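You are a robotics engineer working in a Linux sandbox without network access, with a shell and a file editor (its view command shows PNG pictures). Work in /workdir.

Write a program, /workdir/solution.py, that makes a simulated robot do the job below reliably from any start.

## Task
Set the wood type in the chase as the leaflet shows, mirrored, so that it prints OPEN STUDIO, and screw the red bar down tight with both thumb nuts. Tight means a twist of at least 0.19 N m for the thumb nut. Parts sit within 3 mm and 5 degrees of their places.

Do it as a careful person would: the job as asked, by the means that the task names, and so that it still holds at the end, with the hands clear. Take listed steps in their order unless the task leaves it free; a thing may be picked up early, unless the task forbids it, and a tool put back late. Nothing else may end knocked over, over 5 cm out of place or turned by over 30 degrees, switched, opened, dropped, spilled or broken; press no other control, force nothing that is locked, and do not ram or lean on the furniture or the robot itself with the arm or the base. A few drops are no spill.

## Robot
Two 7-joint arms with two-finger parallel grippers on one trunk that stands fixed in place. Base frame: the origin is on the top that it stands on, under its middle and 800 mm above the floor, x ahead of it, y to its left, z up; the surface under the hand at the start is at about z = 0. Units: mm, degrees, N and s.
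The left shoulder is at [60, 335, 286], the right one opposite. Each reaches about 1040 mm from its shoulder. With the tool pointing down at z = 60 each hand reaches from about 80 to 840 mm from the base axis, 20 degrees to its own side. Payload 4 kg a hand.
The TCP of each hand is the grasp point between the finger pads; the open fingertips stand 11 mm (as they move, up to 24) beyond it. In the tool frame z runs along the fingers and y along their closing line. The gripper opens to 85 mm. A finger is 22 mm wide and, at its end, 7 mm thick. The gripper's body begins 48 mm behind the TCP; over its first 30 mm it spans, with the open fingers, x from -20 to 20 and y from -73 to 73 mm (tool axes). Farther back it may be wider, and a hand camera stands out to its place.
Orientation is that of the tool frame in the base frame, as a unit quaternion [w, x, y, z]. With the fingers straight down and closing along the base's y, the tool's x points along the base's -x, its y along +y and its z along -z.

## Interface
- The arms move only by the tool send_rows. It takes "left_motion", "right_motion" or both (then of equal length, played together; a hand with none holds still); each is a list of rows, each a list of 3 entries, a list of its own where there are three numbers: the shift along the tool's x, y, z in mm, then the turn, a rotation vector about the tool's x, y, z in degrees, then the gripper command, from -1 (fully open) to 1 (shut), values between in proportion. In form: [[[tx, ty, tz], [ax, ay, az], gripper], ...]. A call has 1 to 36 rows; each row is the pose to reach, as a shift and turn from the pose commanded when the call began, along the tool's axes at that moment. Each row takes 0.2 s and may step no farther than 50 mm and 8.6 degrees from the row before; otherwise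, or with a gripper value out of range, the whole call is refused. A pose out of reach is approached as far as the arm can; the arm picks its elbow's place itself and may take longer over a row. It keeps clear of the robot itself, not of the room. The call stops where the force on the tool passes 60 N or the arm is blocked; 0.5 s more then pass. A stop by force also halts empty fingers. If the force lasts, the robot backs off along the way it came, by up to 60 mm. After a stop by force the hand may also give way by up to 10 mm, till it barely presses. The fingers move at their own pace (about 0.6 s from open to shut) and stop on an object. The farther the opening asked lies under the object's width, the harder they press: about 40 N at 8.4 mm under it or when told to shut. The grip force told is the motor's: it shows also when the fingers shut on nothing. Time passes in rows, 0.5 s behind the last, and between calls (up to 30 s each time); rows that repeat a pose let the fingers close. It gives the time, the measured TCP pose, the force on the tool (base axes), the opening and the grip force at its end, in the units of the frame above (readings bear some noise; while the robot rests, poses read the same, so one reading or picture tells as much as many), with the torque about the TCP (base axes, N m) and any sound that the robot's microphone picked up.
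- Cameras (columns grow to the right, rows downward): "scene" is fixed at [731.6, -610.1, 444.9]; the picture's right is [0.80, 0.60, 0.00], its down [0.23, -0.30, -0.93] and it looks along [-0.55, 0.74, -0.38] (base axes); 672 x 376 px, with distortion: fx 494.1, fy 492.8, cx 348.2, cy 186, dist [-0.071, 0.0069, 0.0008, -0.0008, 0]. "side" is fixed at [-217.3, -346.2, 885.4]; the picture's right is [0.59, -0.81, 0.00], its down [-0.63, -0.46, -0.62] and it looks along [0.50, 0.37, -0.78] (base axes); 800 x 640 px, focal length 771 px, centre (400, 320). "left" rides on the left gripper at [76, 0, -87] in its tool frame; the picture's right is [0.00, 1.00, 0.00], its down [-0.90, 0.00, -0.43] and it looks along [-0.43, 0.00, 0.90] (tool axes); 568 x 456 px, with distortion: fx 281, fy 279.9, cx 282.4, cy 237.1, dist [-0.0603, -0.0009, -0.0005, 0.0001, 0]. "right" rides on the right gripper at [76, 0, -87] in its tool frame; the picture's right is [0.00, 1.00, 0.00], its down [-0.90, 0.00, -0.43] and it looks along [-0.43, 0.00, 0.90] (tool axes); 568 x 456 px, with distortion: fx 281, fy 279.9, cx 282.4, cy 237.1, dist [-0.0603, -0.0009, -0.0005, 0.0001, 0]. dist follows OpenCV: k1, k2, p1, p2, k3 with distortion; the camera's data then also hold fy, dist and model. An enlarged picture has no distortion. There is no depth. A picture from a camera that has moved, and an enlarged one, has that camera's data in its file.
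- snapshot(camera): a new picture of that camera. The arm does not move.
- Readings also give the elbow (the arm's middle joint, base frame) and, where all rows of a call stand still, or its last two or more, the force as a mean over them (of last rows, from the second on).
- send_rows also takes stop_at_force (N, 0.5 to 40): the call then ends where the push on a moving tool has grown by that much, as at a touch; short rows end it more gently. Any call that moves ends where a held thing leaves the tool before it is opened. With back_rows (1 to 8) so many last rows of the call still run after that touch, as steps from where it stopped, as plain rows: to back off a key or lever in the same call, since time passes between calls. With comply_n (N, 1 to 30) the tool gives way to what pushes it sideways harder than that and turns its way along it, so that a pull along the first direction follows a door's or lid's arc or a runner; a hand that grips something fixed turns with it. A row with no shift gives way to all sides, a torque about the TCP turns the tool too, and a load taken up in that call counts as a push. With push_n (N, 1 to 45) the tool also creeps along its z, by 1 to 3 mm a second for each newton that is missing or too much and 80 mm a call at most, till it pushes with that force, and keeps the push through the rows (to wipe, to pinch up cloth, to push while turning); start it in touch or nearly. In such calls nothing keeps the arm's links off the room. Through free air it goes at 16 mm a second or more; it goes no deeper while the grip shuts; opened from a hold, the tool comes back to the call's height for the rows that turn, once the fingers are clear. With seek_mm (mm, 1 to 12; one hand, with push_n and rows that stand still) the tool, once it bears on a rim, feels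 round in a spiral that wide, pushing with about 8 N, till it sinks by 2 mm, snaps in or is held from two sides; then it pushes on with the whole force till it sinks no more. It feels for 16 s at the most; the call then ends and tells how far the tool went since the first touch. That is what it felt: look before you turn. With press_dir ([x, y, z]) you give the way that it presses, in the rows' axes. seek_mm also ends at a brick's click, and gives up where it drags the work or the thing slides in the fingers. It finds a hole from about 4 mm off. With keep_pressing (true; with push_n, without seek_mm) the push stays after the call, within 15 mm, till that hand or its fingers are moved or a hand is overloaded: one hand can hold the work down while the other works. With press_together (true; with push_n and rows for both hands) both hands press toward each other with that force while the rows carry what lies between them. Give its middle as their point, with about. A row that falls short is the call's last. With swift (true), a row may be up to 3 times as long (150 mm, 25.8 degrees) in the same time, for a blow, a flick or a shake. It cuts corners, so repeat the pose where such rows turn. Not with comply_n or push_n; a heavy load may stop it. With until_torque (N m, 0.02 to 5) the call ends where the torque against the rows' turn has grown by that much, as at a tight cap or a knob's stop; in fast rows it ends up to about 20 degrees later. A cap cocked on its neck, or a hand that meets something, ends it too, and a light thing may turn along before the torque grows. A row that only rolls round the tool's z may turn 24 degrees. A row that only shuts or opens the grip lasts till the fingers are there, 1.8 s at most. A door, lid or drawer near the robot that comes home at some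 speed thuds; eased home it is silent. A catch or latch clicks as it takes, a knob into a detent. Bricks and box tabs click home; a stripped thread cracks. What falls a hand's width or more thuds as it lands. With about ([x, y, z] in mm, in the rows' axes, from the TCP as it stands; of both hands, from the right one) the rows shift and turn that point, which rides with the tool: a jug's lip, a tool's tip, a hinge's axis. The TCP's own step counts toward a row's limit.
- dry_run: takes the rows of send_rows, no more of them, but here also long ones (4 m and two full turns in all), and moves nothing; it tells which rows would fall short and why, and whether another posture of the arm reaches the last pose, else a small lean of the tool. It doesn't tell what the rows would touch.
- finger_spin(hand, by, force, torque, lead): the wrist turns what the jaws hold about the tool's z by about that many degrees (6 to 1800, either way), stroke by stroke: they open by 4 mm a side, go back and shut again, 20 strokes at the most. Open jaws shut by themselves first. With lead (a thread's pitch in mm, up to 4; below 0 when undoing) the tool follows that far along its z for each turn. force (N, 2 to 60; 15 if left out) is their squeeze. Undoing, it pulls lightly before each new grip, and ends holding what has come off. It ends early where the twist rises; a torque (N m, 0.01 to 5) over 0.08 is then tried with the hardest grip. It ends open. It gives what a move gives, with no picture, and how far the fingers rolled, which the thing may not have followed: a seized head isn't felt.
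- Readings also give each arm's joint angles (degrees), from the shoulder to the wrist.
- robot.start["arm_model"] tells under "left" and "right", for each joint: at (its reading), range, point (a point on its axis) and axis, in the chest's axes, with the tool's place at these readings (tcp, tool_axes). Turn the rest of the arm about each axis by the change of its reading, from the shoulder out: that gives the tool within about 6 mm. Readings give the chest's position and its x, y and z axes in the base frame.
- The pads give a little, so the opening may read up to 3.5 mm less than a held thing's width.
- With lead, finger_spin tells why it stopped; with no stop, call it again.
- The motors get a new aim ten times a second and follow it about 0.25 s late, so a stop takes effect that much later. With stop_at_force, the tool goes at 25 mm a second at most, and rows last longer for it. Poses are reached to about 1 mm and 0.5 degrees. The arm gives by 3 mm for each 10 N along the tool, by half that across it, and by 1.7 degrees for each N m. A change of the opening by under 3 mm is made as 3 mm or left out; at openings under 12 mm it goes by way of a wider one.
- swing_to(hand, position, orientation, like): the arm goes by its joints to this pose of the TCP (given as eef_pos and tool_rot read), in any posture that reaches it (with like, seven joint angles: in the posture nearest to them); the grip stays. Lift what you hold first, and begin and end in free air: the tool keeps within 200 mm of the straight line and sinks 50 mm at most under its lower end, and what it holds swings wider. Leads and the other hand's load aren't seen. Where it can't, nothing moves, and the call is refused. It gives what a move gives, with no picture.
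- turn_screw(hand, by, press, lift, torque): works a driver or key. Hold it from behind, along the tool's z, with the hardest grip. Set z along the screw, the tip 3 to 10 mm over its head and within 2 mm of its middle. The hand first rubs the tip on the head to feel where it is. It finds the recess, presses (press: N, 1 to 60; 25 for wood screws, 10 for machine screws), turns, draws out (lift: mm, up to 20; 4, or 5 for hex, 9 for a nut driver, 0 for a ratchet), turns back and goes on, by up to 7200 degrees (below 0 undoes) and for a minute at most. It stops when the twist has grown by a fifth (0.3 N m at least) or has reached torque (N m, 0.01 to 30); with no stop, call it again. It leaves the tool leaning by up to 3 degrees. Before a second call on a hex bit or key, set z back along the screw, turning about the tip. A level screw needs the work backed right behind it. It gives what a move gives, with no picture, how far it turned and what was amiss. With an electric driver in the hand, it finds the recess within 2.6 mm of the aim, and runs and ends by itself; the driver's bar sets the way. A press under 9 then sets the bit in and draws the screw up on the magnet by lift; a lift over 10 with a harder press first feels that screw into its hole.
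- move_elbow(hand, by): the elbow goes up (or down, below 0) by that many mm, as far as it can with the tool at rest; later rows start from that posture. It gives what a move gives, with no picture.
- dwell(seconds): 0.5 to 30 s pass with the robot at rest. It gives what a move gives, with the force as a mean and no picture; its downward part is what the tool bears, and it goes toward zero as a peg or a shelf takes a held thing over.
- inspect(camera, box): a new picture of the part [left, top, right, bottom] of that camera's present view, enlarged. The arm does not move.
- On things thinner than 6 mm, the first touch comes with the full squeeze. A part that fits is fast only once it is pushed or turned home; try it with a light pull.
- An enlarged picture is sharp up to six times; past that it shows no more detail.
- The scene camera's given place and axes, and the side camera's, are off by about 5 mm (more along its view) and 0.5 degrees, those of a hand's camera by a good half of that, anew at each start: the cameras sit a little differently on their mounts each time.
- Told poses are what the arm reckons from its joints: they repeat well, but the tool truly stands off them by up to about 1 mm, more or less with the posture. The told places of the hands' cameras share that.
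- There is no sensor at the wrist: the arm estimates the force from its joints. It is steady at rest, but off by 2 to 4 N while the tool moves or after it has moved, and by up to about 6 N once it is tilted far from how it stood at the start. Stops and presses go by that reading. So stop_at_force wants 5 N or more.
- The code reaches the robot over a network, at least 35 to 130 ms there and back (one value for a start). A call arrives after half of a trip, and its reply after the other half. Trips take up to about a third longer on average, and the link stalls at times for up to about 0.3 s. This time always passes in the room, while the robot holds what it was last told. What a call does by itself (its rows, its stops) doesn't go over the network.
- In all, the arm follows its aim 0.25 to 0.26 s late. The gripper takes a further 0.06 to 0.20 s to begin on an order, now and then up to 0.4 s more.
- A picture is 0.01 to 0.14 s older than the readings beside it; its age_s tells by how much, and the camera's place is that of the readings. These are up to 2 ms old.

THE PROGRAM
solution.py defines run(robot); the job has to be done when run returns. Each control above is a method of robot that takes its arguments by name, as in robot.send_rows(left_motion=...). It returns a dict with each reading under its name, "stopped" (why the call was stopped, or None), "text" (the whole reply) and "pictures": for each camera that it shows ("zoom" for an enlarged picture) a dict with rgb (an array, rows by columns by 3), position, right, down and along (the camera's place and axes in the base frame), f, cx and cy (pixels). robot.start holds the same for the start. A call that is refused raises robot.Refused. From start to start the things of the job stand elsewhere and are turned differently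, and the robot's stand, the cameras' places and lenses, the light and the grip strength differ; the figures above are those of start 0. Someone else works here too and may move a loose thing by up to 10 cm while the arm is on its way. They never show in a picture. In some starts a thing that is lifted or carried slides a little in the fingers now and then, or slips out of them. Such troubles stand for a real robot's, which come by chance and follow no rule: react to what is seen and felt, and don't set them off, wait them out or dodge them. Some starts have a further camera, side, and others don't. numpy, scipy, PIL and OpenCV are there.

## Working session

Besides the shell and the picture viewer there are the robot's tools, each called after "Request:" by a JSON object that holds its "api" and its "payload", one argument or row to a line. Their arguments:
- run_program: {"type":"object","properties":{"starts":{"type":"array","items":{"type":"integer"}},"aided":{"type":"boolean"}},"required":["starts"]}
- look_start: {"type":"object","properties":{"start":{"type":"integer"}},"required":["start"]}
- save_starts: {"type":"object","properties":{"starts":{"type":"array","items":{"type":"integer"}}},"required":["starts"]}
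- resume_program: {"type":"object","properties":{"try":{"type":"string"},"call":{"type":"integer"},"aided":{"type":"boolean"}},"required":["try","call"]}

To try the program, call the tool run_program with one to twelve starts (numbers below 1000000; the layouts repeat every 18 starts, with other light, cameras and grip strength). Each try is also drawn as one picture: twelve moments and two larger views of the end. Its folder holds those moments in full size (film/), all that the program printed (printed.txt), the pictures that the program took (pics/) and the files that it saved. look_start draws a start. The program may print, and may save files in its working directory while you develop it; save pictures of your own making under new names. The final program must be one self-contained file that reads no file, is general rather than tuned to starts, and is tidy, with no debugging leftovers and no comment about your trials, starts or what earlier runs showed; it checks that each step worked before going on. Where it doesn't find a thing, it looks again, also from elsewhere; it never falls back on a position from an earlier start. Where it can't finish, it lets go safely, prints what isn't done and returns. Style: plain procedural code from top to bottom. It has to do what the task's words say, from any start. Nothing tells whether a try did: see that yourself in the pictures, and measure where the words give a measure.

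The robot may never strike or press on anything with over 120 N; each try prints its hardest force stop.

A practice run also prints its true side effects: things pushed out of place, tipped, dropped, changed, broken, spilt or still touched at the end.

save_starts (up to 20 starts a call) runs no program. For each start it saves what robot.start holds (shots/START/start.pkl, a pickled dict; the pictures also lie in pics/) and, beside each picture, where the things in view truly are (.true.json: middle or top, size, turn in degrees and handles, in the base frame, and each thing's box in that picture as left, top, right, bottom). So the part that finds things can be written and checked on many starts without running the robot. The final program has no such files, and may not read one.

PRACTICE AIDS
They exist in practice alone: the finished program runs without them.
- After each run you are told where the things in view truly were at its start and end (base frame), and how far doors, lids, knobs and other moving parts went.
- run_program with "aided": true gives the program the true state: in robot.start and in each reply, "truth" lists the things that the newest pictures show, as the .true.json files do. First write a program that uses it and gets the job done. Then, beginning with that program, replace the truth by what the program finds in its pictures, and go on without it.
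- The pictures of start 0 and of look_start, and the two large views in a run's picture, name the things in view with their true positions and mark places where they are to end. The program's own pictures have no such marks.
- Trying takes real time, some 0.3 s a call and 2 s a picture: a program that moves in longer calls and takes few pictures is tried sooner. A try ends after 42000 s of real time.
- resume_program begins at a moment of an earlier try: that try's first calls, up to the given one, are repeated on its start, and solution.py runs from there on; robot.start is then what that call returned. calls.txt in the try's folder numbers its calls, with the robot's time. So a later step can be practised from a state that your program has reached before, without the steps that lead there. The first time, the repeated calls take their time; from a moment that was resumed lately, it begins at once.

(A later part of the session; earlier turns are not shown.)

View /tmp/a.png

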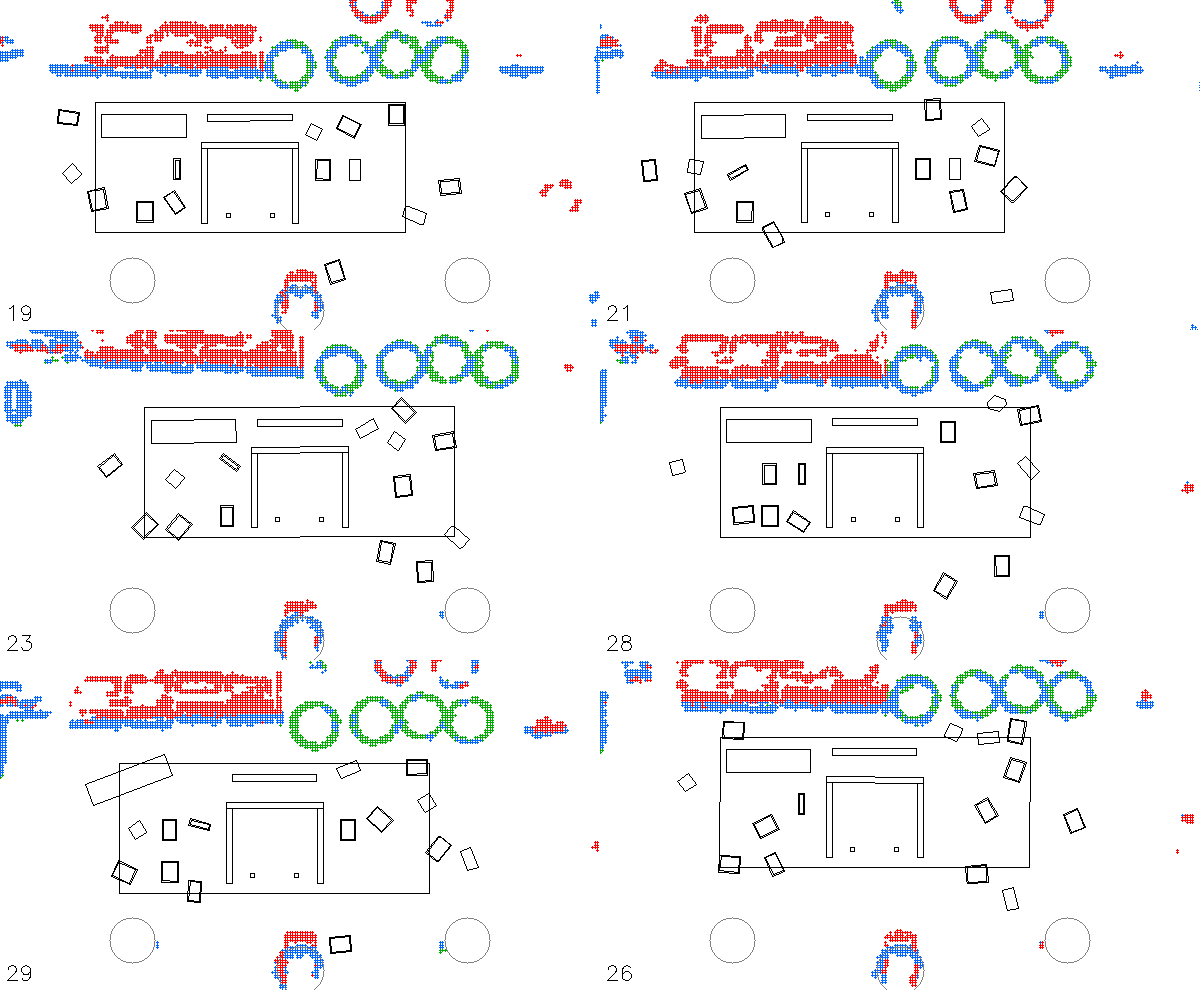

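```bash
cd /workdir && wc -l src/*.py dev/*.py && cat build.sh
```

```text
    46 src/00_head.py
    63 src/10_geometry.py
    84 src/20_arm.py
   171 src/25_space.py
   102 src/30_models.py
   107 src/40_vision.py
    64 src/45_search.py
    92 src/48_find.py
   109 src/50_survey.py
    37 src/55_room.py
   182 src/60_parts.py
    58 src/65_forme.py
   144 src/70_plan.py
    40 dev/base0.py
    13 dev/data.py
    28 dev/debug.py
    68 dev/fit0.py
    27 dev/k1.py
    53 dev/lib.py
    13 dev/m1.py
    18 dev/m2.py
    22 dev/m3.py
    28 dev/m4.py
    27 dev/m5.py
    28 dev/mv.py
     8 dev/rect.py
     9 dev/sheet.py
     4 dev/sub.py
    22 dev/t_bar.py
    18 dev/t_cal.py
    14 dev/t_inv.py
    27 dev/t_plan.py
    30 dev/t_survey.py
     1 dev/truths.py
  1757 total
#!/bin/bash
# build.sh [extra dev files]: solution.py = src/*.py + dev/debug.py + extras
cd /workdir; cat src/*.py dev/debug.py "$@" > solution.py; python3 -m py_compile solution.py && wc -l solution.py
```

```bash
cd /workdir && cat src/00_head.py src/10_geometry.py src/20_arm.py src/25_space.py
```

```text
"""Sets OPEN STUDIO in wood type, mirrored, in the chase and screws the red bar down. Units: mm, degrees, N."""
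from itertools import product

import cv2
import numpy as np
from numpy.linalg import norm
from scipy.optimize import least_squares
from scipy.spatial import KDTree
from scipy.spatial.transform import Rotation

X, Y, Z = np.eye(3)

# The robot.
HANDS = ("right", "left")
SIDE = {"right": -1, "left": 1}
DOWN = np.diag([-1.0, 1.0, -1.0])
JOINT_LIMITS = np.array([160, 110, 75, 144, 130, 112, 165])
OPEN, SHUT = 85, 0
HOVER, LIFT = 55, 45

# The things. A part's frame is at its middle, with y toward a letter's top. The chase's frame is at the middle of its
# floor, with x toward the head wall.
WIDTHS = {"O": 34, "P": 30, "E": 26, "N": 33, "S": 29, "T": 28, "U": 31, "D": 32, "I": 13}
SIZES = {letter: (width, 42, 23) for letter, width in WIDTHS.items()}
SIZES.update(spacer=(22, 42, 16), strip=(169, 13, 16), bar=(169, 46, 9), nut=(26, 26, 13), chase=(161, 194, 12))
RELIEF, WALL, BOARD, FLOOR, HEAD, INNER = 3, 12, 9, 12, 68.5, 85
STUDS = np.array([(-64.6, -44, 21.7), (-64.6, 44, 21.7)])
BOARD_BOX = np.array([(-100, -310, -FLOOR), (160, 310, BOARD - FLOOR)])
CHASE_BOXES = np.array([((HEAD, -97, -3), (80.5, 97, WALL)), ((-80.5, -97, -3), (HEAD, -INNER, WALL)),
                        ((-80.5, INNER, -3), (HEAD, 97, WALL))] + [(top - (4, 4, top[2]), top + (4, 4, 0)) for top in STUDS])

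# The forme: its lines from the robot's right to its left, and the twist that the nuts get (N m).
LINES = (["spacer", *"OPEN", "spacer"], [*"STUDIO"])
TIGHT = 0.26

# A picture is read into maps: eight for the directions of edges, then one for each colour.
INK, WOOD, PALE, BRASS, RED = range(8, 13)

# How firmly a fit holds a pose's shifts and turns.
FREE = (0.05,) * 6
FLAT = (0.05, 0.05, 0.05, 100, 100, 0.05)
LEVEL = (0.05, 0.05, 100, 100, 100, 0.05)

# The turns that bring each side of a box up, its face first.
FACES = [Rotation.from_euler("xy", angles, degrees=True).as_matrix()
         for angles in ((0, 0), (0, 90), (0, -90), (90, 0), (-90, 0), (180, 0))]
# ---------------------------------------------------------------- geometry

def turn(axis, degrees):
    return cv2.Rodrigues(np.radians(degrees) * np.asarray(axis, float))[0]


def turn_vector(R):
    return Rotation.from_matrix(R).as_rotvec(degrees=True)


def frame(R=np.eye(3), p=(0, 0, 0)):
    T = np.eye(4)
    T[:3, :3], T[:3, 3] = R, p
    return T


def shift(x=0, y=0, z=0):
    return frame(p=(x, y, z))


def twist(x):
    """The pose of a shift (mm) and a rotation vector (degrees)."""
    return frame(turn(x[3:6], 1), x[:3])


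def inverse(T):
    return frame(T[:3, :3].T, -T[:3, :3].T @ T[:3, 3])


def apply(T, points):
    return np.asarray(points, float) @ T[:3, :3].T + T[:3, 3]


def apart(A, B):
    """The distance (mm) and the angle (degrees) between two poses."""
    return norm(A[:3, 3] - B[:3, 3]), norm(turn_vector(A[:3, :3].T @ B[:3, :3]))


def heading(T):
    return np.degrees(np.arctan2(T[1, 0] - T[0, 1], T[0, 0] + T[1, 1]))


def slope(direction):
    """The angle of a unit vector from straight up."""
    return np.degrees(np.arccos(np.clip(direction[2], -1, 1)))


def corners(low, high):
    return np.array(list(product(*zip(low, high))), float)


def box_distance(points, low, high):
    """The signed distance of points from a box."""
    out = np.maximum(low - points, points - high)
    return norm(np.maximum(out, 0), axis=-1) + np.minimum(out.max(-1), 0)


def box_surface(low, high, step):
    axes = [np.linspace(a, b, int((b - a) / step) + 2) for a, b in zip(low, high)]
    grid = np.stack(np.meshgrid(*axes), -1).reshape(-1, 3)
    return grid[((grid == low) | (grid == high)).any(1)]


# ---------------------------------------------------------------- arm model

def chain(job, hand, angles):
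    """The tool's pose and each joint's place and axis at these joint angles."""
    model = job["robot"].start["arm_model"][hand]
    T = frame(np.array(job["reading"]["chest axes"]).T, job["reading"]["chest position"])
    places, axes = [], []
    for angle, at, point, axis in zip(angles, model["at"], model["point"], model["axis"]):
        places.append(T[:3, :3] @ point + T[:3, 3])
        axes.append(T[:3, :3] @ axis)
        R = turn(axis, angle - at)
        T = T @ frame(R, point - R @ point)
    return T @ frame(np.array(model["tool_axes"]).T, model["tcp"]), np.array(places), np.array(axes)


def track(job, hand, angles, goal, rounds=3):
    """The joint angles that reach a near pose with the least motion, as the arm's controller does; or None."""
    angles = np.array(angles, float)
    for _ in range(rounds):
        T, places, axes = chain(job, hand, angles)
        error = np.r_[(goal[:3, 3] - T[:3, 3]) / 300, cv2.Rodrigues(goal[:3, :3] @ T[:3, :3].T)[0][:, 0]]
        J = np.r_[np.cross(axes, T[:3, 3] - places).T / 300, axes.T]
        angles += np.degrees(J.T @ np.linalg.solve(J @ J.T + 1e-4 * np.eye(6), error))
    return angles if norm(error) < 0.03 else None


def comfortable(angles, spare=0):
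    """Whether the elbow is up and all joints are clear of their ends."""
    return (angles is not None and (np.abs(angles) <= JOINT_LIMITS - spare * np.array([1, 0, 1, 0.1, 1, 0.5, 1])).all()
            and angles[1] > -12 and angles[3] > 14 + spare / 2)


def posture(job, hand, goal):
    """The joint angles that reach a pose with the elbow on top, or None."""
    upright, places, axes = chain(job, hand, np.zeros(7))
    upper, fore, wrist = np.diff([places[1, 2], places[3, 2], places[5, 2], upright[2, 3]])
    reach = apply(goal, (0, 0, -wrist)) - places[1]
    span = norm(reach)
    if not upper - fore < span < upper + fore:
        return None
    azimuth = np.degrees(np.arctan2(reach[1], reach[0]))
    lean = slope(reach / span) - np.degrees(np.arccos((upper ** 2 + span ** 2 - fore ** 2) / (2 * upper * span)))
    bend = np.degrees(np.arccos((span ** 2 - upper ** 2 - fore ** 2) / (2 * upper * fore)))
    rest = (turn(Z, azimuth) @ turn(Y, lean + bend)).T @ goal[:3, :3] @ upright[:3, :3].T
    swivel = (np.degrees(np.arctan2(rest[1, 2], rest[0, 2])) + 90) % 180 - 90
    rest = turn(Z, -swivel) @ rest
    angles = np.array([azimuth, lean, 0, bend, swivel, np.degrees(np.arctan2(rest[0, 2], rest[2, 2])),
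                       np.degrees(np.arctan2(rest[1, 0], rest[1, 1]))])
    angles[::2] *= np.sign(axes[::2, 2])
    angles = track(job, hand, angles, goal, 4)
    return angles if comfortable(angles, 12) else None


def tool_pose(job, hand):
    w, x, y, z = job["reading"][hand + "_tool_rot"]
    return frame(Rotation.from_quat([x, y, z, w]).as_matrix(), job["reading"][hand + "_eef_pos"])


def joint_angles(job, hand):
    return np.array(job["reading"][hand + "_joint angles"])


def finger_gap(job, hand):
    return job["reading"][hand + "_finger_gap"]


def finger_tip(opening):
    """How far the fingertips stand beyond the TCP: they swing on links 57.5 mm long."""
    return np.sqrt(57.5 ** 2 - (opening / 2 - 5.7) ** 2) - 33


def hand_boxes(opening):
    """The hand as boxes (low and high corner) in the tool frame. The two pads come first."""
    tip, y = finger_tip(opening), opening / 2
    finger = [((-11, y, tip - 38), (11, y + 7.5, tip)), ((-7.5, y, tip - 38), (7.5, y + 13.5, tip - 6)),
              ((-14, y - 4, tip - 60), (14, y + 31, tip - 38))]
    boxes = []
    for low, high in finger:
        boxes += [(low, high), ((low[0], -high[1], low[2]), (high[0], -low[1], high[2]))]
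    boxes += [((-20, -62 - y / 4, -96), (20, 62 + y / 4, -46)), ((-47, -42, -150), (38, 42, -82)),
              ((38, -24, -125), (98, 24, -82)), ((35, -46, -170), (79, 46, -136)), ((-44, -44, -350), (44, 44, -150))]
    return np.array(boxes, float)




# ---------------------------------------------------------------- free space

def part_boxes(kind):
    half = np.array(SIZES[kind]) / 2
    if kind in WIDTHS:
        return [(-half, half - RELIEF * Z), ((2.3, 2.3, 0) - half, half - (2.3, 2.3, 0))]
    return [(-half, half)]


def solids(job, but=None):
    """The chase and the parts whose places are known, each as a pose and a box's corners."""
    return [(job["chase"], *box) for box in CHASE_BOXES if job["chase"] is not None] + [
        (part["pose"], *box) for part in job["parts"] if part is not but and part["pose"] is not None
        for box in part_boxes(part["kind"])]


def ground(job, points):
    """The height of the table, the board or the chase's floor under points."""
    if job["chase"] is None:
        return np.full(len(points), FLOOR)
    local = apply(inverse(job["chase"]), points)[:, :2]
    on_board = box_distance(local, BOARD_BOX[0, :2], BOARD_BOX[1, :2]) < 0
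    return np.where((np.abs(local) < np.array(SIZES["chase"][:2]) / 2).all(1), FLOOR, BOARD * on_board)


def obstacles(job, hand, but=None):
    """What a hand must keep clear of, as balls (middle and radius): the things, the room and the parked robot."""
    groups = [(apply(T, box_surface(low, high, 4)), 0) for T, low, high in solids(job, but)] + [(job["room"], 4)]
    if job["chase"] is not None:
        rim = box_surface(*BOARD_BOX, 4)
        groups.append((apply(job["chase"], rim[box_distance(rim[:, :2], *BOARD_BOX[:, :2]) > -1]), 0))
    groups.append((np.linspace(0 * Z, 900 * Z, 46), 60))
    for arm in HANDS:
        tool, places, _ = chain(job, arm, posture(job, arm, parking(arm)))
        groups.append((np.linspace(places[1] * (1, 1, 0), places[1], 16), 60))
        if arm != hand:
            joints = [places[1], places[3], places[5], tool[:3, 3]]
            groups += [(np.linspace(a, b, 20), radius) for a, b, radius in zip(joints, joints[1:], (72, 65, 110))]
    return np.vstack([np.c_[points, np.full(len(points), radius)] for points, radius in groups])


def clearance(job, balls, tool, boxes):
    """How far boxes in the tool's frame stay from the balls and the ground, up to 30 mm."""
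    local = apply(inverse(tool), balls[:, :3])
    points = apply(tool, np.vstack([corners(*box) for box in boxes]))
    gap = min((points[:, 2] - ground(job, points)).min(), 30)
    near = box_distance(local, boxes[:, 0].min(0), boxes[:, 1].max(0)) - balls[:, 3] < gap
    local, radii = local[near], balls[near, 3]
    return min((box_distance(local, *box) - radii).min(initial=gap) for box in boxes)


def load_boxes(job, hand):
    """The hand as it is, with what it holds."""
    boxes = hand_boxes(finger_gap(job, hand))
    if job["held"] is None or job["held"]["hand"] != hand:
        return boxes
    half = np.array(SIZES[job["held"]["kind"]]) / 2
    points = apply(job["held"]["pose"], corners(-half, half))
    return np.vstack([boxes, [(points.min(0), points.max(0))]])


# ---------------------------------------------------------------- moving

def line(start, goal, step=45, long_way=False):
    """Poses at even steps from one pose to another. The long way, the tool rolls round the other side."""
    change = start[:3, :3].T @ goal[:3, :3]
    roll = heading(change)
    lean = turn_vector(change @ turn(Z, -roll))
    roll -= long_way * np.copysign(360, roll)
    count = int(max(norm(goal[:3, 3] - start[:3, 3]) / step, (abs(roll) + norm(lean)) / 8.3)) + 1
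    return [frame(start[:3, :3] @ turn(lean, k) @ turn(Z, roll * k), (1 - k) * start[:3, 3] + k * goal[:3, 3])
            for k in np.arange(1, count + 1) / count]


def send(job, hand, poses, opening=None, **options):
    """Moves the tool through poses, with a new opening if one is given. Tells whether nothing stopped it."""
    if opening is not None:
        job["opening"][hand] = opening
    grip = float(np.clip(1 - job["opening"][hand] / 42.5, -1, 1))
    for first in range(0, len(poses), 36):
        steps = inverse(tool_pose(job, hand)) @ np.array(poses[first:first + 36])
        rows = [[T[:3, 3].tolist(), turn_vector(T[:3, :3]).tolist(), grip] for T in steps]
        job["reading"] = job["robot"].send_rows(**{hand + "_motion": rows}, **options)
        if job["reading"]["stopped"]:
            return False
    return True


def straight(job, hand, goal, step=25, opening=None, **options):
    return send(job, hand, line(tool_pose(job, hand), goal, step) + [goal], opening, **options)


def set_fingers(job, hand, opening):
    send(job, hand, [tool_pose(job, hand)] * 2, opening)


def settle(job, hand, goal):
    """Takes out what is left of a move's error. For free air only."""
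    for _ in range(4):
        distance, angle = apart(tool_pose(job, hand), goal)
        if distance < 0.25 and angle < 0.15:
            break
        straight(job, hand, goal)


def route(job, hand, goal):
    """Poses that lead to a goal clear of everything and within the joints' ranges, or None."""
    start, balls, boxes = tool_pose(job, hand), obstacles(job, hand), load_boxes(job, hand)
    needed = min(12, clearance(job, balls, start, boxes) - 1, clearance(job, balls, goal, boxes) - 1)
    ways = [[]]
    for height, hub in product((0, 200, 300), (None, (380, 0), (400, 250 * SIDE[hand]), (400, -150 * SIDE[hand]))):
        up, over = (shift(z=max(height - T[2, 3], 0)) @ T for T in (start, goal))
        middle = [frame(turn(Z, heading(T @ frame(DOWN))) @ DOWN, (*hub, max(height, 130))) for T in (up, over)] if hub else []
        ways.append([up, *middle, over])
    for way, long_way in product(ways, (False, True)):
        stops = [start, *way, goal]
        poses = [T for k, (a, b) in enumerate(zip(stops, stops[1:])) if max(apart(a, b)) > 0.01
                 for T in line(a, b, 35, long_way and k == len(way) // 2)]
        angles = joint_angles(job, hand)
        for T in poses:
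            before, angles = angles, track(job, hand, angles, T)
            if not comfortable(angles) or np.abs(angles - before).max() > 25 or clearance(job, balls, T, boxes) < needed:
                break
        else:
            return poses
    return None


def swing(job, hand, goal):
    """Goes to a high pose by the joints, ending with the elbow on top."""
    x, y, z, w = Rotation.from_matrix(goal[:3, :3]).as_quat()
    job["reading"] = job["robot"].swing_to(hand=hand, position=goal[:3, 3].tolist(), orientation=[w, x, y, z],
                                           like=posture(job, hand, goal).tolist())


def go(job, hand, goal, opening=None):
    """Travels to a pose in free air. Tells whether the tool got there."""
    if abs(joint_angles(job, hand)[2]) > 30 and joint_angles(job, hand)[1] > 15:
        job["reading"] = job["robot"].move_elbow(hand=hand, by=300)
    poses = route(job, hand, goal)
    if poses is None or not send(job, hand, poses + [goal] * 2, opening):
        return False
    distance, angle = apart(tool_pose(job, hand), goal)
    return distance < 4 and angle < 3


def side_pose(hand, x, y, z=350):
    """The tool pointing down, on the hand's own side for y above zero, with its camera looking outward."""
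    return frame(turn(Z, 90 * SIDE[hand]) @ DOWN, (x, y * SIDE[hand], z))


def parking(hand):
    return side_pose(hand, 420, 570, 300)


def park(job, hand):
    """Takes a hand up and out to its own side, and leaves its arm with the elbow on top."""
    home = parking(hand)
    if apart(tool_pose(job, hand), home)[0] > 10 and not go(job, hand, home):
        straight(job, hand, shift(z=max(home[2, 3] - tool_pose(job, hand)[2, 3], 0)) @ tool_pose(job, hand), 45)
    if apart(tool_pose(job, hand), home)[0] > 10 or not comfortable(joint_angles(job, hand), 35):
        swing(job, hand, home)


def use(job, hand):
    """Gets ready to work with a hand: parks the other, and this one too if its arm is badly bent."""
    park(job, HANDS[hand == HANDS[0]])
    if not comfortable(joint_angles(job, hand)):
        park(job, hand)
```

```bash
cd /workdir && cat src/30_models.py src/40_vision.py src/45_search.py src/48_find.py
```

```text
# ---------------------------------------------------------------- models of the things

def rectangle(x, y, width, height):
    return [(x + i * width / 2, y + j * height / 2) for i, j in ((1, 1), (-1, 1), (-1, -1), (1, -1))]


def circle(x, y, radius):
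    return [(x + radius * np.cos(a), y + radius * np.sin(a)) for a in np.radians(np.arange(0, 360, 22.5))]


def glyph(letter):
    """The outlines of a mirrored letter: counter-clockwise round the ink, clockwise round a counter."""
    a, b, s, c = WIDTHS[letter] / 2 - 2.35, 18.8, 6.3, 5.6
    counter = rectangle(0, 0, 2 * (a - s), 2 * (b - s))[::-1]
    half = {"O": [(a, c - b), (a, b - c), (a - c, b), (c - a, b)],
            "I": [(a, -b), (a, b)],
            "N": [(a, -b), (a, b), (a - s, b), (s - a, -4.8), (s - a, b)],
            "S": [(a, c - b), (a, s - b), (s - a, s - b), (s - a, -s / 2), (a - c, -s / 2), (a, c - s / 2),
                  (a, b - c), (a - c, b), (c - a, b)]}
    if letter in half:
        return [half[letter] + [(-x, -y) for x, y in half[letter]]] + [counter] * (letter == "O")
    return {"D": [[(a, b), (c - a, b), (-a, b - c), (-a, c - b), (c - a, -b), (a, -b)], counter],
            "U": [[(-a, b), (-a, c - b), (c - a, -b), (a - c, -b), (a, c - b), (a, b), (a - s, b), (a - s, s - b),
                   (s - a, s - b), (s - a, b)]],
            "P": [[(a, b), (c - a, b), (-a, b - c), (-a, 1.1), (c - a, -4.6), (a - s, -4.6), (a - s, -b), (a, -b)],
                  rectangle(0, 7.1, 2 * (a - s), 10.8)[::-1]],
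            "E": [[(a, b), (-a, b), (-a, b - s), (a - s, b - s), (a - s, s / 2), (3.2 - a, s / 2), (3.2 - a, -s / 2),
                   (a - s, -s / 2), (a - s, s - b), (-a, s - b), (-a, -b), (a, -b)]],
            "T": [[(a, b), (-a, b), (-a, b - s), (-s / 2, b - s), (-s / 2, -b), (s / 2, -b), (s / 2, b - s),
                   (a, b - s)]]}[letter]


def prism(outline, bottom, top, step, colour, style="free", radius=0.0):
    """The marks on an upright prism's edges and sides.

    A mark is a row: its place, the edge's direction, the normals of the two faces that meet there, the edge's radius,
    the fewest and the most of these faces that face the camera when the mark shows, and its colour (0 on an edge).
    A dark "relief" shows only its far top edge and its near foot, and a "hole" only its rim.
    """
    ring = np.c_[outline, np.zeros(len(outline))]
    sides = np.roll(ring, -1, 0) - ring
    normals = np.cross(sides, Z) / norm(sides, axis=1)[:, None]
    marks = []
    for corner, side, out, before in zip(ring, sides, normals, np.roll(normals, 1, 0)):
        count = max(round(norm(side) / step), 1)
        for p in corner + np.outer((np.arange(count) + 0.5) / count, side):
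            along = side / norm(side)
            marks.append(np.r_[p + top * Z, along, out, Z, radius, 1, 1 if style == "relief" else 2, 0])
            if style == "relief":
                marks.append(np.r_[p + bottom * Z, along, out, Z, 0, 2, 2, 0])
            else:
                marks.append(np.r_[p + bottom * Z, along, out, -Z, radius, 2 if style == "hole" else 1, 2, 0])
            if style == "free":
                marks.append(np.r_[p + (top + bottom) / 2 * Z, along, out, out, 0, 2, 2, colour])
        if style == "free":
            sharp = out @ before < 0.5
            for z in np.arange(bottom + step / 2, top, step):
                marks.append(np.r_[corner + z * Z, Z, out, before, radius * sharp, 1, 1 + sharp, 0])
    return marks


def patch(outlines, z, normal, step, colour):
    """The colour marks on the level face within these outlines."""
    shapes = [np.float32(outline) for outline in outlines]
    low, high = np.vstack(shapes).min(0), np.vstack(shapes).max(0)
    marks = []
    for x, y in product(*(np.arange(a + 1.3, b, step) for a, b in zip(low, high))):
        depths = np.array([cv2.pointPolygonTest(shape, (float(x), float(y)), True) for shape in shapes])
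        if (depths > 0).sum() % 2 and np.abs(depths).min() > 1:
            marks.append(np.r_[x, y, z, X, normal, normal, 0, 2, 2, colour])
    return marks


def make_marks(kind):
    """All marks of a thing in its own frame, shuffled."""
    width, length, height = SIZES[kind]
    body, top = rectangle(0, 0, width, length), height / 2
    if kind == "chase":
        foot = -width / 2
        walls = [*body[2:], *body[:2], (foot, INNER), (HEAD, INNER), (HEAD, -INNER), (foot, -INNER)]
        marks = prism(walls, -3, WALL, 7, INK, radius=1) + patch([walls], WALL, Z, 8, INK)
        marks = [mark for mark in marks if mark[2] == WALL or abs(mark[1]) > INNER + 5 or mark[0] > HEAD + 5]
        for x, y, z in STUDS:
            marks += prism(circle(x, y, 3), z, z, 5, INK, "hole")
    elif kind in WIDTHS:
        ink = glyph(kind)
        marks = prism(body, -top, top - RELIEF, 4, WOOD, radius=0.5) + patch([body], -top, -Z, 6, WOOD)
        marks += patch(ink, top, Z, 3.5, INK) + patch([body] + ink, top - RELIEF, Z, 3.5, WOOD)
        for outline in ink:
            marks += prism(outline, top - RELIEF, top, 3.5, WOOD, "relief")
    else:
        colour = {"nut": BRASS, "bar": RED}.get(kind, PALE)
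        holes = {"nut": [circle(0, 0, 4)], "bar": [circle(x, -11, 4.5) for x in (-44, 44)]}.get(kind, [])
        body = circle(0, 0, width / 2) if kind == "nut" else body
        step = 6 if width > 100 else 3
        marks = prism(body, -top, top, step, colour, radius=0.5)
        marks += patch([body] + holes, top, Z, 1.5 * step, colour) + patch([body] + holes, -top, -Z, 1.5 * step, colour)
        for hole in holes:
            marks += prism(hole[::-1], -top, top, step, colour, "hole")
    return np.random.default_rng(0).permutation(np.array(marks))


# ---------------------------------------------------------------- matching models to pictures

def camera(job, view):
    """The pose of a view's camera, with its mount's error taken out."""
    return view["told"] @ job["mounts"][view["hand"]]


def pixels(view, points):
    """Where points, given in the camera's frame, lie in a picture."""
    return points[..., :2] / np.maximum(points[..., 2:], 1) * view["f"] + view["middle"]


def inside(view, places, border):
    return ((places > border) & (places < np.array(view["tone"].shape[1::-1]) - 1 - border)).all(-1)


def hidden(points, eye, solids):
    """Which points lie behind or in one of the solids (a pose and a box's corners), seen from the eye."""
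    behind = np.zeros(len(points), bool)
    for T, low, high in solids:
        start = apply(inverse(T), eye)
        ray = apply(inverse(T), points) - start + 1e-9
        a, b = (low - start) / ray, (high - start) / ray
        enter, leave = np.minimum(a, b).max(1), np.maximum(a, b).min(1)
        behind |= (enter < leave) & (enter < 1) & (leave > 0)
    return behind


def facing(marks, eyes):
    """For eyes given in the model's frame: which marks show, and whether both of their faces do."""
    count = sum(eyes @ marks[:, k:k + 3].T > (marks[:, :3] * marks[:, k:k + 3]).sum(1) for k in (6, 9))
    return (count >= marks[:, 13]) & (count <= marks[:, 14]), count == 2


def shown_marks(job, view, marks, pose, solids):
    """The marks of a thing that a view shows. A mark on a rounded edge moves to where that edge is seen."""
    seen_from = camera(job, view)
    eye = apply(inverse(pose), seen_from[:3, 3])
    shows, both = facing(marks, eye)
    marks, both = marks[shows], both[shows]
    out = marks[:, 6:9] + marks[:, 9:12]
    grazing = np.cross(eye - marks[:, :3], marks[:, 3:6])
    grazing *= (np.sign((grazing * out).sum(1)) / norm(grazing, axis=1))[:, None]
    marks[:, :3] += marks[:, 12:13] * (np.where(both[:, None], out * 0.707, grazing) - out)
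    points = apply(pose, marks[:, :3])
    keep = inside(view, pixels(view, apply(inverse(seen_from), points)), 4)
    return marks[keep & ~hidden(points, seen_from[:3, 3], [*view["solids"], *solids])]


def edge_planes(view, marks, M, reach):
    """Finds the picture's edge near each edge mark; M takes the marks into the camera's frame.

    Gives the marks' places and the normals of the planes through the camera and those edges.
    """
    marks = marks[marks[:, 15] == 0]
    if not len(marks):
        return np.zeros((2, 0, 3))
    points = apply(M, marks[:, :3])
    places = pixels(view, points)
    along = pixels(view, apply(M, marks[:, :3] + marks[:, 3:6])) - places
    along /= norm(along, axis=1)[:, None]
    across = along[:, ::-1] * (1, -1)
    span = np.maximum(reach * view["f"] / points[:, 2:], 1.5)
    steps = np.arange(-int(span.max()) - 3, int(span.max()) + 4)
    grid = places[:, None] + steps[:, None] * across[:, None]
    profile = sum(cv2.remap(view["tone"], np.float32(grid + k * along[:, None]), None, cv2.INTER_LINEAR,
                            borderMode=cv2.BORDER_REPLICATE) for k in (-2, 0, 2)) / 3
    rise, steps = norm(profile[:, 2:] - profile[:, :-2], axis=2), steps[2:-2]
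    before, here, after = rise[:, :-2], rise[:, 1:-1], rise[:, 2:]
    merit = (here > np.maximum(before, 0.04)) & (here >= after) & (np.abs(steps) <= span + 0.5)
    merit = merit * np.sqrt(here) * np.exp(-(steps / span) ** 2)
    best = np.arange(len(marks)), merit.argmax(1)
    offset = steps[best[1]] + (before - after)[best] / np.minimum(2 * (before - 2 * here + after)[best], -1e-6)
    rays = np.c_[places + offset[:, None] * across - view["middle"], np.full(len(marks), view["f"])]
    normals = np.cross(rays, np.c_[along, np.zeros(len(marks))])
    return np.array([marks[:, :3], normals / norm(normals, axis=1)[:, None]])[:, merit[best] > 0]


def refine(job, views, marks, pose, solids=(), stiffness=FREE, reaches=(3, 2, 1.2, 0.8), axes=np.eye(3)):
    """A model's pose, fitted to the edges in the views. The stiffness holds its shifts and turns along the axes."""
    shown = [shown_marks(job, view, marks, pose, solids) for view in views]
    pivot = frame(axes, apply(pose, marks[:, :3].mean(0)))
    cameras = [inverse(pivot) @ camera(job, view) for view in views]
    placed, moved, stiffness = inverse(pivot) @ pose, np.zeros(6), np.square(stiffness)
    for reach in reaches:
        J, misses = [], []
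        for view, seen, C in zip(views, shown, cameras):
            points, normals = edge_planes(view, seen, inverse(C) @ placed, reach)
            points, normals = apply(placed, points), normals @ C[:3, :3].T
            J.append(np.c_[normals, np.radians(np.cross(points, normals))])
            misses.append(((points - C[:3, 3]) * normals).sum(1))
        J, misses, step = np.vstack(J), np.concatenate(misses), np.zeros(6)
        for width in reach / np.array([2, 3, 4, 4, 4, 4]):
            weighted = J.T / (1 + ((misses + J @ step) / width) ** 2) ** 2
            step = -np.linalg.solve(weighted @ J + np.diag(stiffness), weighted @ misses + stiffness * moved)
        placed, moved = twist(step) @ placed, moved + step
    return pivot @ placed


def make_view(picture, hand, tool, opening):
    told = frame(np.array([picture["right"], picture["down"], picture["along"]]).T, picture["position"])
    told[:3, :3] = Rotation.from_matrix(told[:3, :3]).as_matrix()
    return {"tone": np.log(cv2.GaussianBlur(np.float32(picture["rgb"]), (0, 0), 0.7) + 40), "hand": hand, "told": told,
            "f": picture["f"], "middle": np.array([picture["cx"], picture["cy"]]) - 0.5,
            "solids": [(tool, low - 1, high + 1) for low, high in hand_boxes(opening)[:7]]}


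def read_maps(tone):
    """How much each pixel looks like an edge in each of eight directions, and like each colour."""
    dx, dy = (cv2.Sobel(tone, -1, *order, scale=1 / 4) for order in ((1, 0), (0, 1)))
    xx, xy, yy = (np.einsum("ijk,ijk->ij", a, b) for a, b in ((dx, dx), (dx, dy), (dy, dy)))
    near = np.ones((3, 3), np.uint8)
    strongest = cv2.dilate(xx + yy, near) + 0.06 ** 2
    maps = [cv2.dilate(np.square((xx * s * s - 2 * xy * s * c + yy * c * c) / strongest), near)
            for c, s in np.float32([(np.cos(a), np.sin(a)) for a in np.arange(8) * np.pi / 8])]
    return np.array(maps + colour_maps(tone))


def ramp(value, zero, one):
    return np.clip((value - zero) / (one - zero), 0, 1)


def colour_maps(tone):
    """How much each pixel looks like ink, type wood, pale wood, brass and red paint."""
    red, green, blue = cv2.split(tone)
    u, v = red - green, green - blue
    warm, orange = ramp(u + v, 0.08, 0.2), ramp(u - 0.62 * v, -0.01, 0.035)
    brass, paint = ramp(v - u, 0.22, 0.33), ramp(u - v, 0.12, 0.25)
    return [ramp(red, 5, 4.75) * ramp(u + v, 0.32, 0.18), warm * orange * (1 - paint),
            ramp(u + v, 0.02, 0.12) * ramp(u - 0.62 * v, 0.06, 0.02) * (1 - brass), brass, paint]


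def sweep(job, view, marks, poses, shifts, grain):
    """How well (0 to 1) a view's edges and its colours agree with a model at each pose moved by each shift.

    The picture is read at grain mm a pixel; the marks may miss by about as much.
    """
    to_camera = inverse(camera(job, view))
    M = to_camera @ poses
    centre = M[:, :3, 3].mean(0)
    scale = min(centre[2] / view["f"] / grain, 1.5)
    places = pixels(view, marks[:, :3] @ M[:, :3, :3].swapaxes(1, 2) + M[:, None, :3, 3])
    moves = pixels(view, centre + shifts @ to_camera[:3, :3].T) - pixels(view, centre)
    corner = np.floor(places.min((0, 1)) + moves.min(0) - 3 / scale)
    size = np.ceil(places.max((0, 1)) + moves.max(0) + 3 / scale - corner).astype(int)
    window = cv2.getRectSubPix(view["tone"], size, corner + (size - 1) / 2)
    maps = read_maps(cv2.resize(window, None, fx=scale, fy=scale, interpolation=cv2.INTER_AREA if scale < 1 else cv2.INTER_CUBIC))
    along = pixels(view, (marks[:, :3] + marks[:, 3:6]) @ M[:, :3, :3].swapaxes(1, 2) + M[:, None, :3, 3]) - places
    edge = marks[:, 15] == 0
    layer = np.where(edge, np.round(np.arctan2(along[..., 1], along[..., 0]) * 8 / np.pi) % 8, marks[:, 15])
    first = (np.floor((places - corner + 0.5) * scale) @ (1, maps.shape[2]) + layer * maps[0].size).astype(np.int32)
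    steps = (np.round(moves * scale) @ (1, maps.shape[2])).astype(np.int32)
    shows = facing(marks, -np.einsum("nji,nj->ni", M[:, :3, :3], M[:, :3, 3]))[0]
    sorts = shows[:, None] & np.array([edge, ~edge])
    weights = np.float32(sorts / np.maximum(sorts.sum(2, keepdims=True), 1))
    scores = [weight[:, seen] @ maps.take(start[seen, None] + steps) for weight, seen, start in zip(weights, shows, first)]
    return np.stack(scores, 1)


def pooled(sweeps):
    """One score from the sweeps of several views. The worst are left out, for glare and for what stands in the way."""
    edges, colours = np.sort(sweeps, axis=0).swapaxes(0, 1)
    return 0.6 * edges[len(edges) // 3:].mean(0) + 0.4 * colours[(len(edges) * 2) // 3:].mean(0)


def grid(reach, step, axes=(X, Y)):
    """Shifts along the axes, a step apart and up to the reach."""
    count = round(reach / step)
    return np.array(list(product(range(-count, count + 1), repeat=len(axes)))) * step @ np.array(axes)


# ---------------------------------------------------------------- finding things

def views_of(job, views, point, radius, count):
    """The sharpest views, each from another place, that show a ball round the point."""
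    ranked = []
    for view in views:
        seen_from = camera(job, view)
        local = apply(inverse(seen_from), point)
        if local[2] > 30 and inside(view, pixels(view, local), radius * view["f"] / local[2]):
            ranked.append((norm(local) * local[2] / view["f"] / max(seen_from[2, 3] - point[2], 1), seen_from[:3, 3], view))
    chosen = []
    for _, eye, view in sorted(ranked, key=lambda entry: entry[0]):
        if (len(chosen) < count and all(norm(eye - other) > 10 for other, _ in chosen)
                and not hidden(point[None], eye, view["solids"])[0]):
            chosen.append((eye, view))
    return [view for _, view in chosen]


def agreement(job, views, marks, poses, shifts, grain):
    return pooled([sweep(job, view, marks, np.array(poses), shifts, grain) for view in views])


def best_of(job, views, marks, poses, shifts, grain):
    """The best score of a sweep, and its pose."""
    scores = agreement(job, views, marks, poses, shifts, grain)
    i, k = np.unravel_index(scores.argmax(), scores.shape)
    return scores[i, k], frame(p=shifts[k]) @ poses[i]


def match(job, views, marks, pose, solids=()):
    """How closely (0 to 1) the views agree with a model at a pose."""
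    shown = [shown_marks(job, view, marks, pose, solids) for view in views]
    return pooled([sweep(job, view, seen, pose[None], np.zeros((1, 3)), 0.45)[:, 0, 0] if len(seen) > 20 else (0, 0)
                   for view, seen in zip(views, shown)])


def lying(job, kind, face, place, yaws, supports):
    """The poses of a thing that lies level at a place with a given side up."""
    lowest = (job["marks"][kind][:, :3] @ face[2]).min()
    return [frame(turn(Z, yaw) @ face, (*place[:2], support - lowest)) for yaw in yaws for support in supports]


def spots(job, views, kind, face, cells):
    """The poses in the cells (64 mm squares) where something like this thing may lie, the likeliest first."""
    radius, marks, found = norm(SIZES[kind][:2]) / 2, job["marks"][kind][:110], []
    step = 4 if radius < 50 else 8
    yaws = np.arange(0, 360 if kind == "chase" else 180, 60 * step / radius)
    shifts = grid(32 + step, step)
    for cell in cells:
        seeing = views_of(job, views, cell + 15 * Z, 40 + 0.3 * radius, 4)
        if not seeing:
            continue
        poses = lying(job, kind, face, cell, yaws, cell[2:])
        scores = agreement(job, seeing, marks, poses, shifts, step / 2)
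        square = scores.max(0).reshape(int(len(shifts) ** 0.5), -1)
        peaks = np.pad((square == cv2.dilate(square, np.ones((5, 5))))[1:-1, 1:-1], 1)
        found += [(scores[:, k].max(), frame(p=shifts[k]) @ poses[scores[:, k].argmax()]) for k in np.flatnonzero(peaks)]
    return [pose for _, pose in sorted(found, key=lambda entry: -entry[0])]


def roughly(job, views, options, guess):
    """The level poses about the guess that suit the options (a kind and the side that is up), the best first."""
    sectors, shifts = [np.arange(a, a + 90, 10) for a in range(0, 360, 90)], grid(9, 3)
    if SIZES[options[0][0]][0] > 100:
        yaw = np.degrees(np.arctan2(guess[1, 0], guess[0, 0]))
        sectors, shifts = [yaw + a + np.arange(-8, 9, 2) for a in (0, 180)], grid(18, 3)
    found = []
    for (kind, face), yaws in product(options, sectors):
        support = guess[2, 3] + (job["marks"][kind][:, :3] @ face[2]).min()
        poses = lying(job, kind, face, guess[:2, 3], yaws, np.maximum(support + np.array([-4.5, 4.5]), 0))
        found.append((*best_of(job, views[:3], job["marks"][kind][:200], poses, shifts, 1.5), kind))
    return [(kind, pose) for _, pose, kind in sorted(found, key=lambda entry: -entry[0])]


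def identify(job, views, options, guess, solids=(), leaning=False):
    """Fits of the options to what lies about at the guess, each as a score, a kind and a pose, the best first."""
    radius = norm(SIZES[options[0][0]][:2]) / 2
    views = views_of(job, views, guess[:3, 3], min(radius, 40), 5)
    found = []
    for kind, rough in roughly(job, views, options, guess)[:6] if views else []:
        marks = job["marks"][kind]
        for tilts in [grid(0, 1)] + leaning * [grid(52, 13) if kind == "nut" else grid(30, 15)]:
            pose, free = rough, len(tilts) > 1
            for leans, yaw, grain in ((tilts, 10, 1.5), (grid(5 * free, 5), 4, 0.9)):
                poses = [frame(turn(lean + k * yaw * Z, min(25 / radius, 1)) @ pose[:3, :3], pose[:3, 3])
                         for lean in leans for k in (-1, 0, 1)]
                pose = best_of(job, views[:4], marks[:200], poses, grid(4 * grain, 2 * grain, np.eye(3)), grain)[1]
            pose = refine(job, views, marks, pose, solids, FREE if free else FLAT, (2, 1.5, 1, 0.8))
            found.append((match(job, views, marks, pose, solids) - 0.01 * free, kind, pose))
    return sorted(found, key=lambda entry: -entry[0])
```

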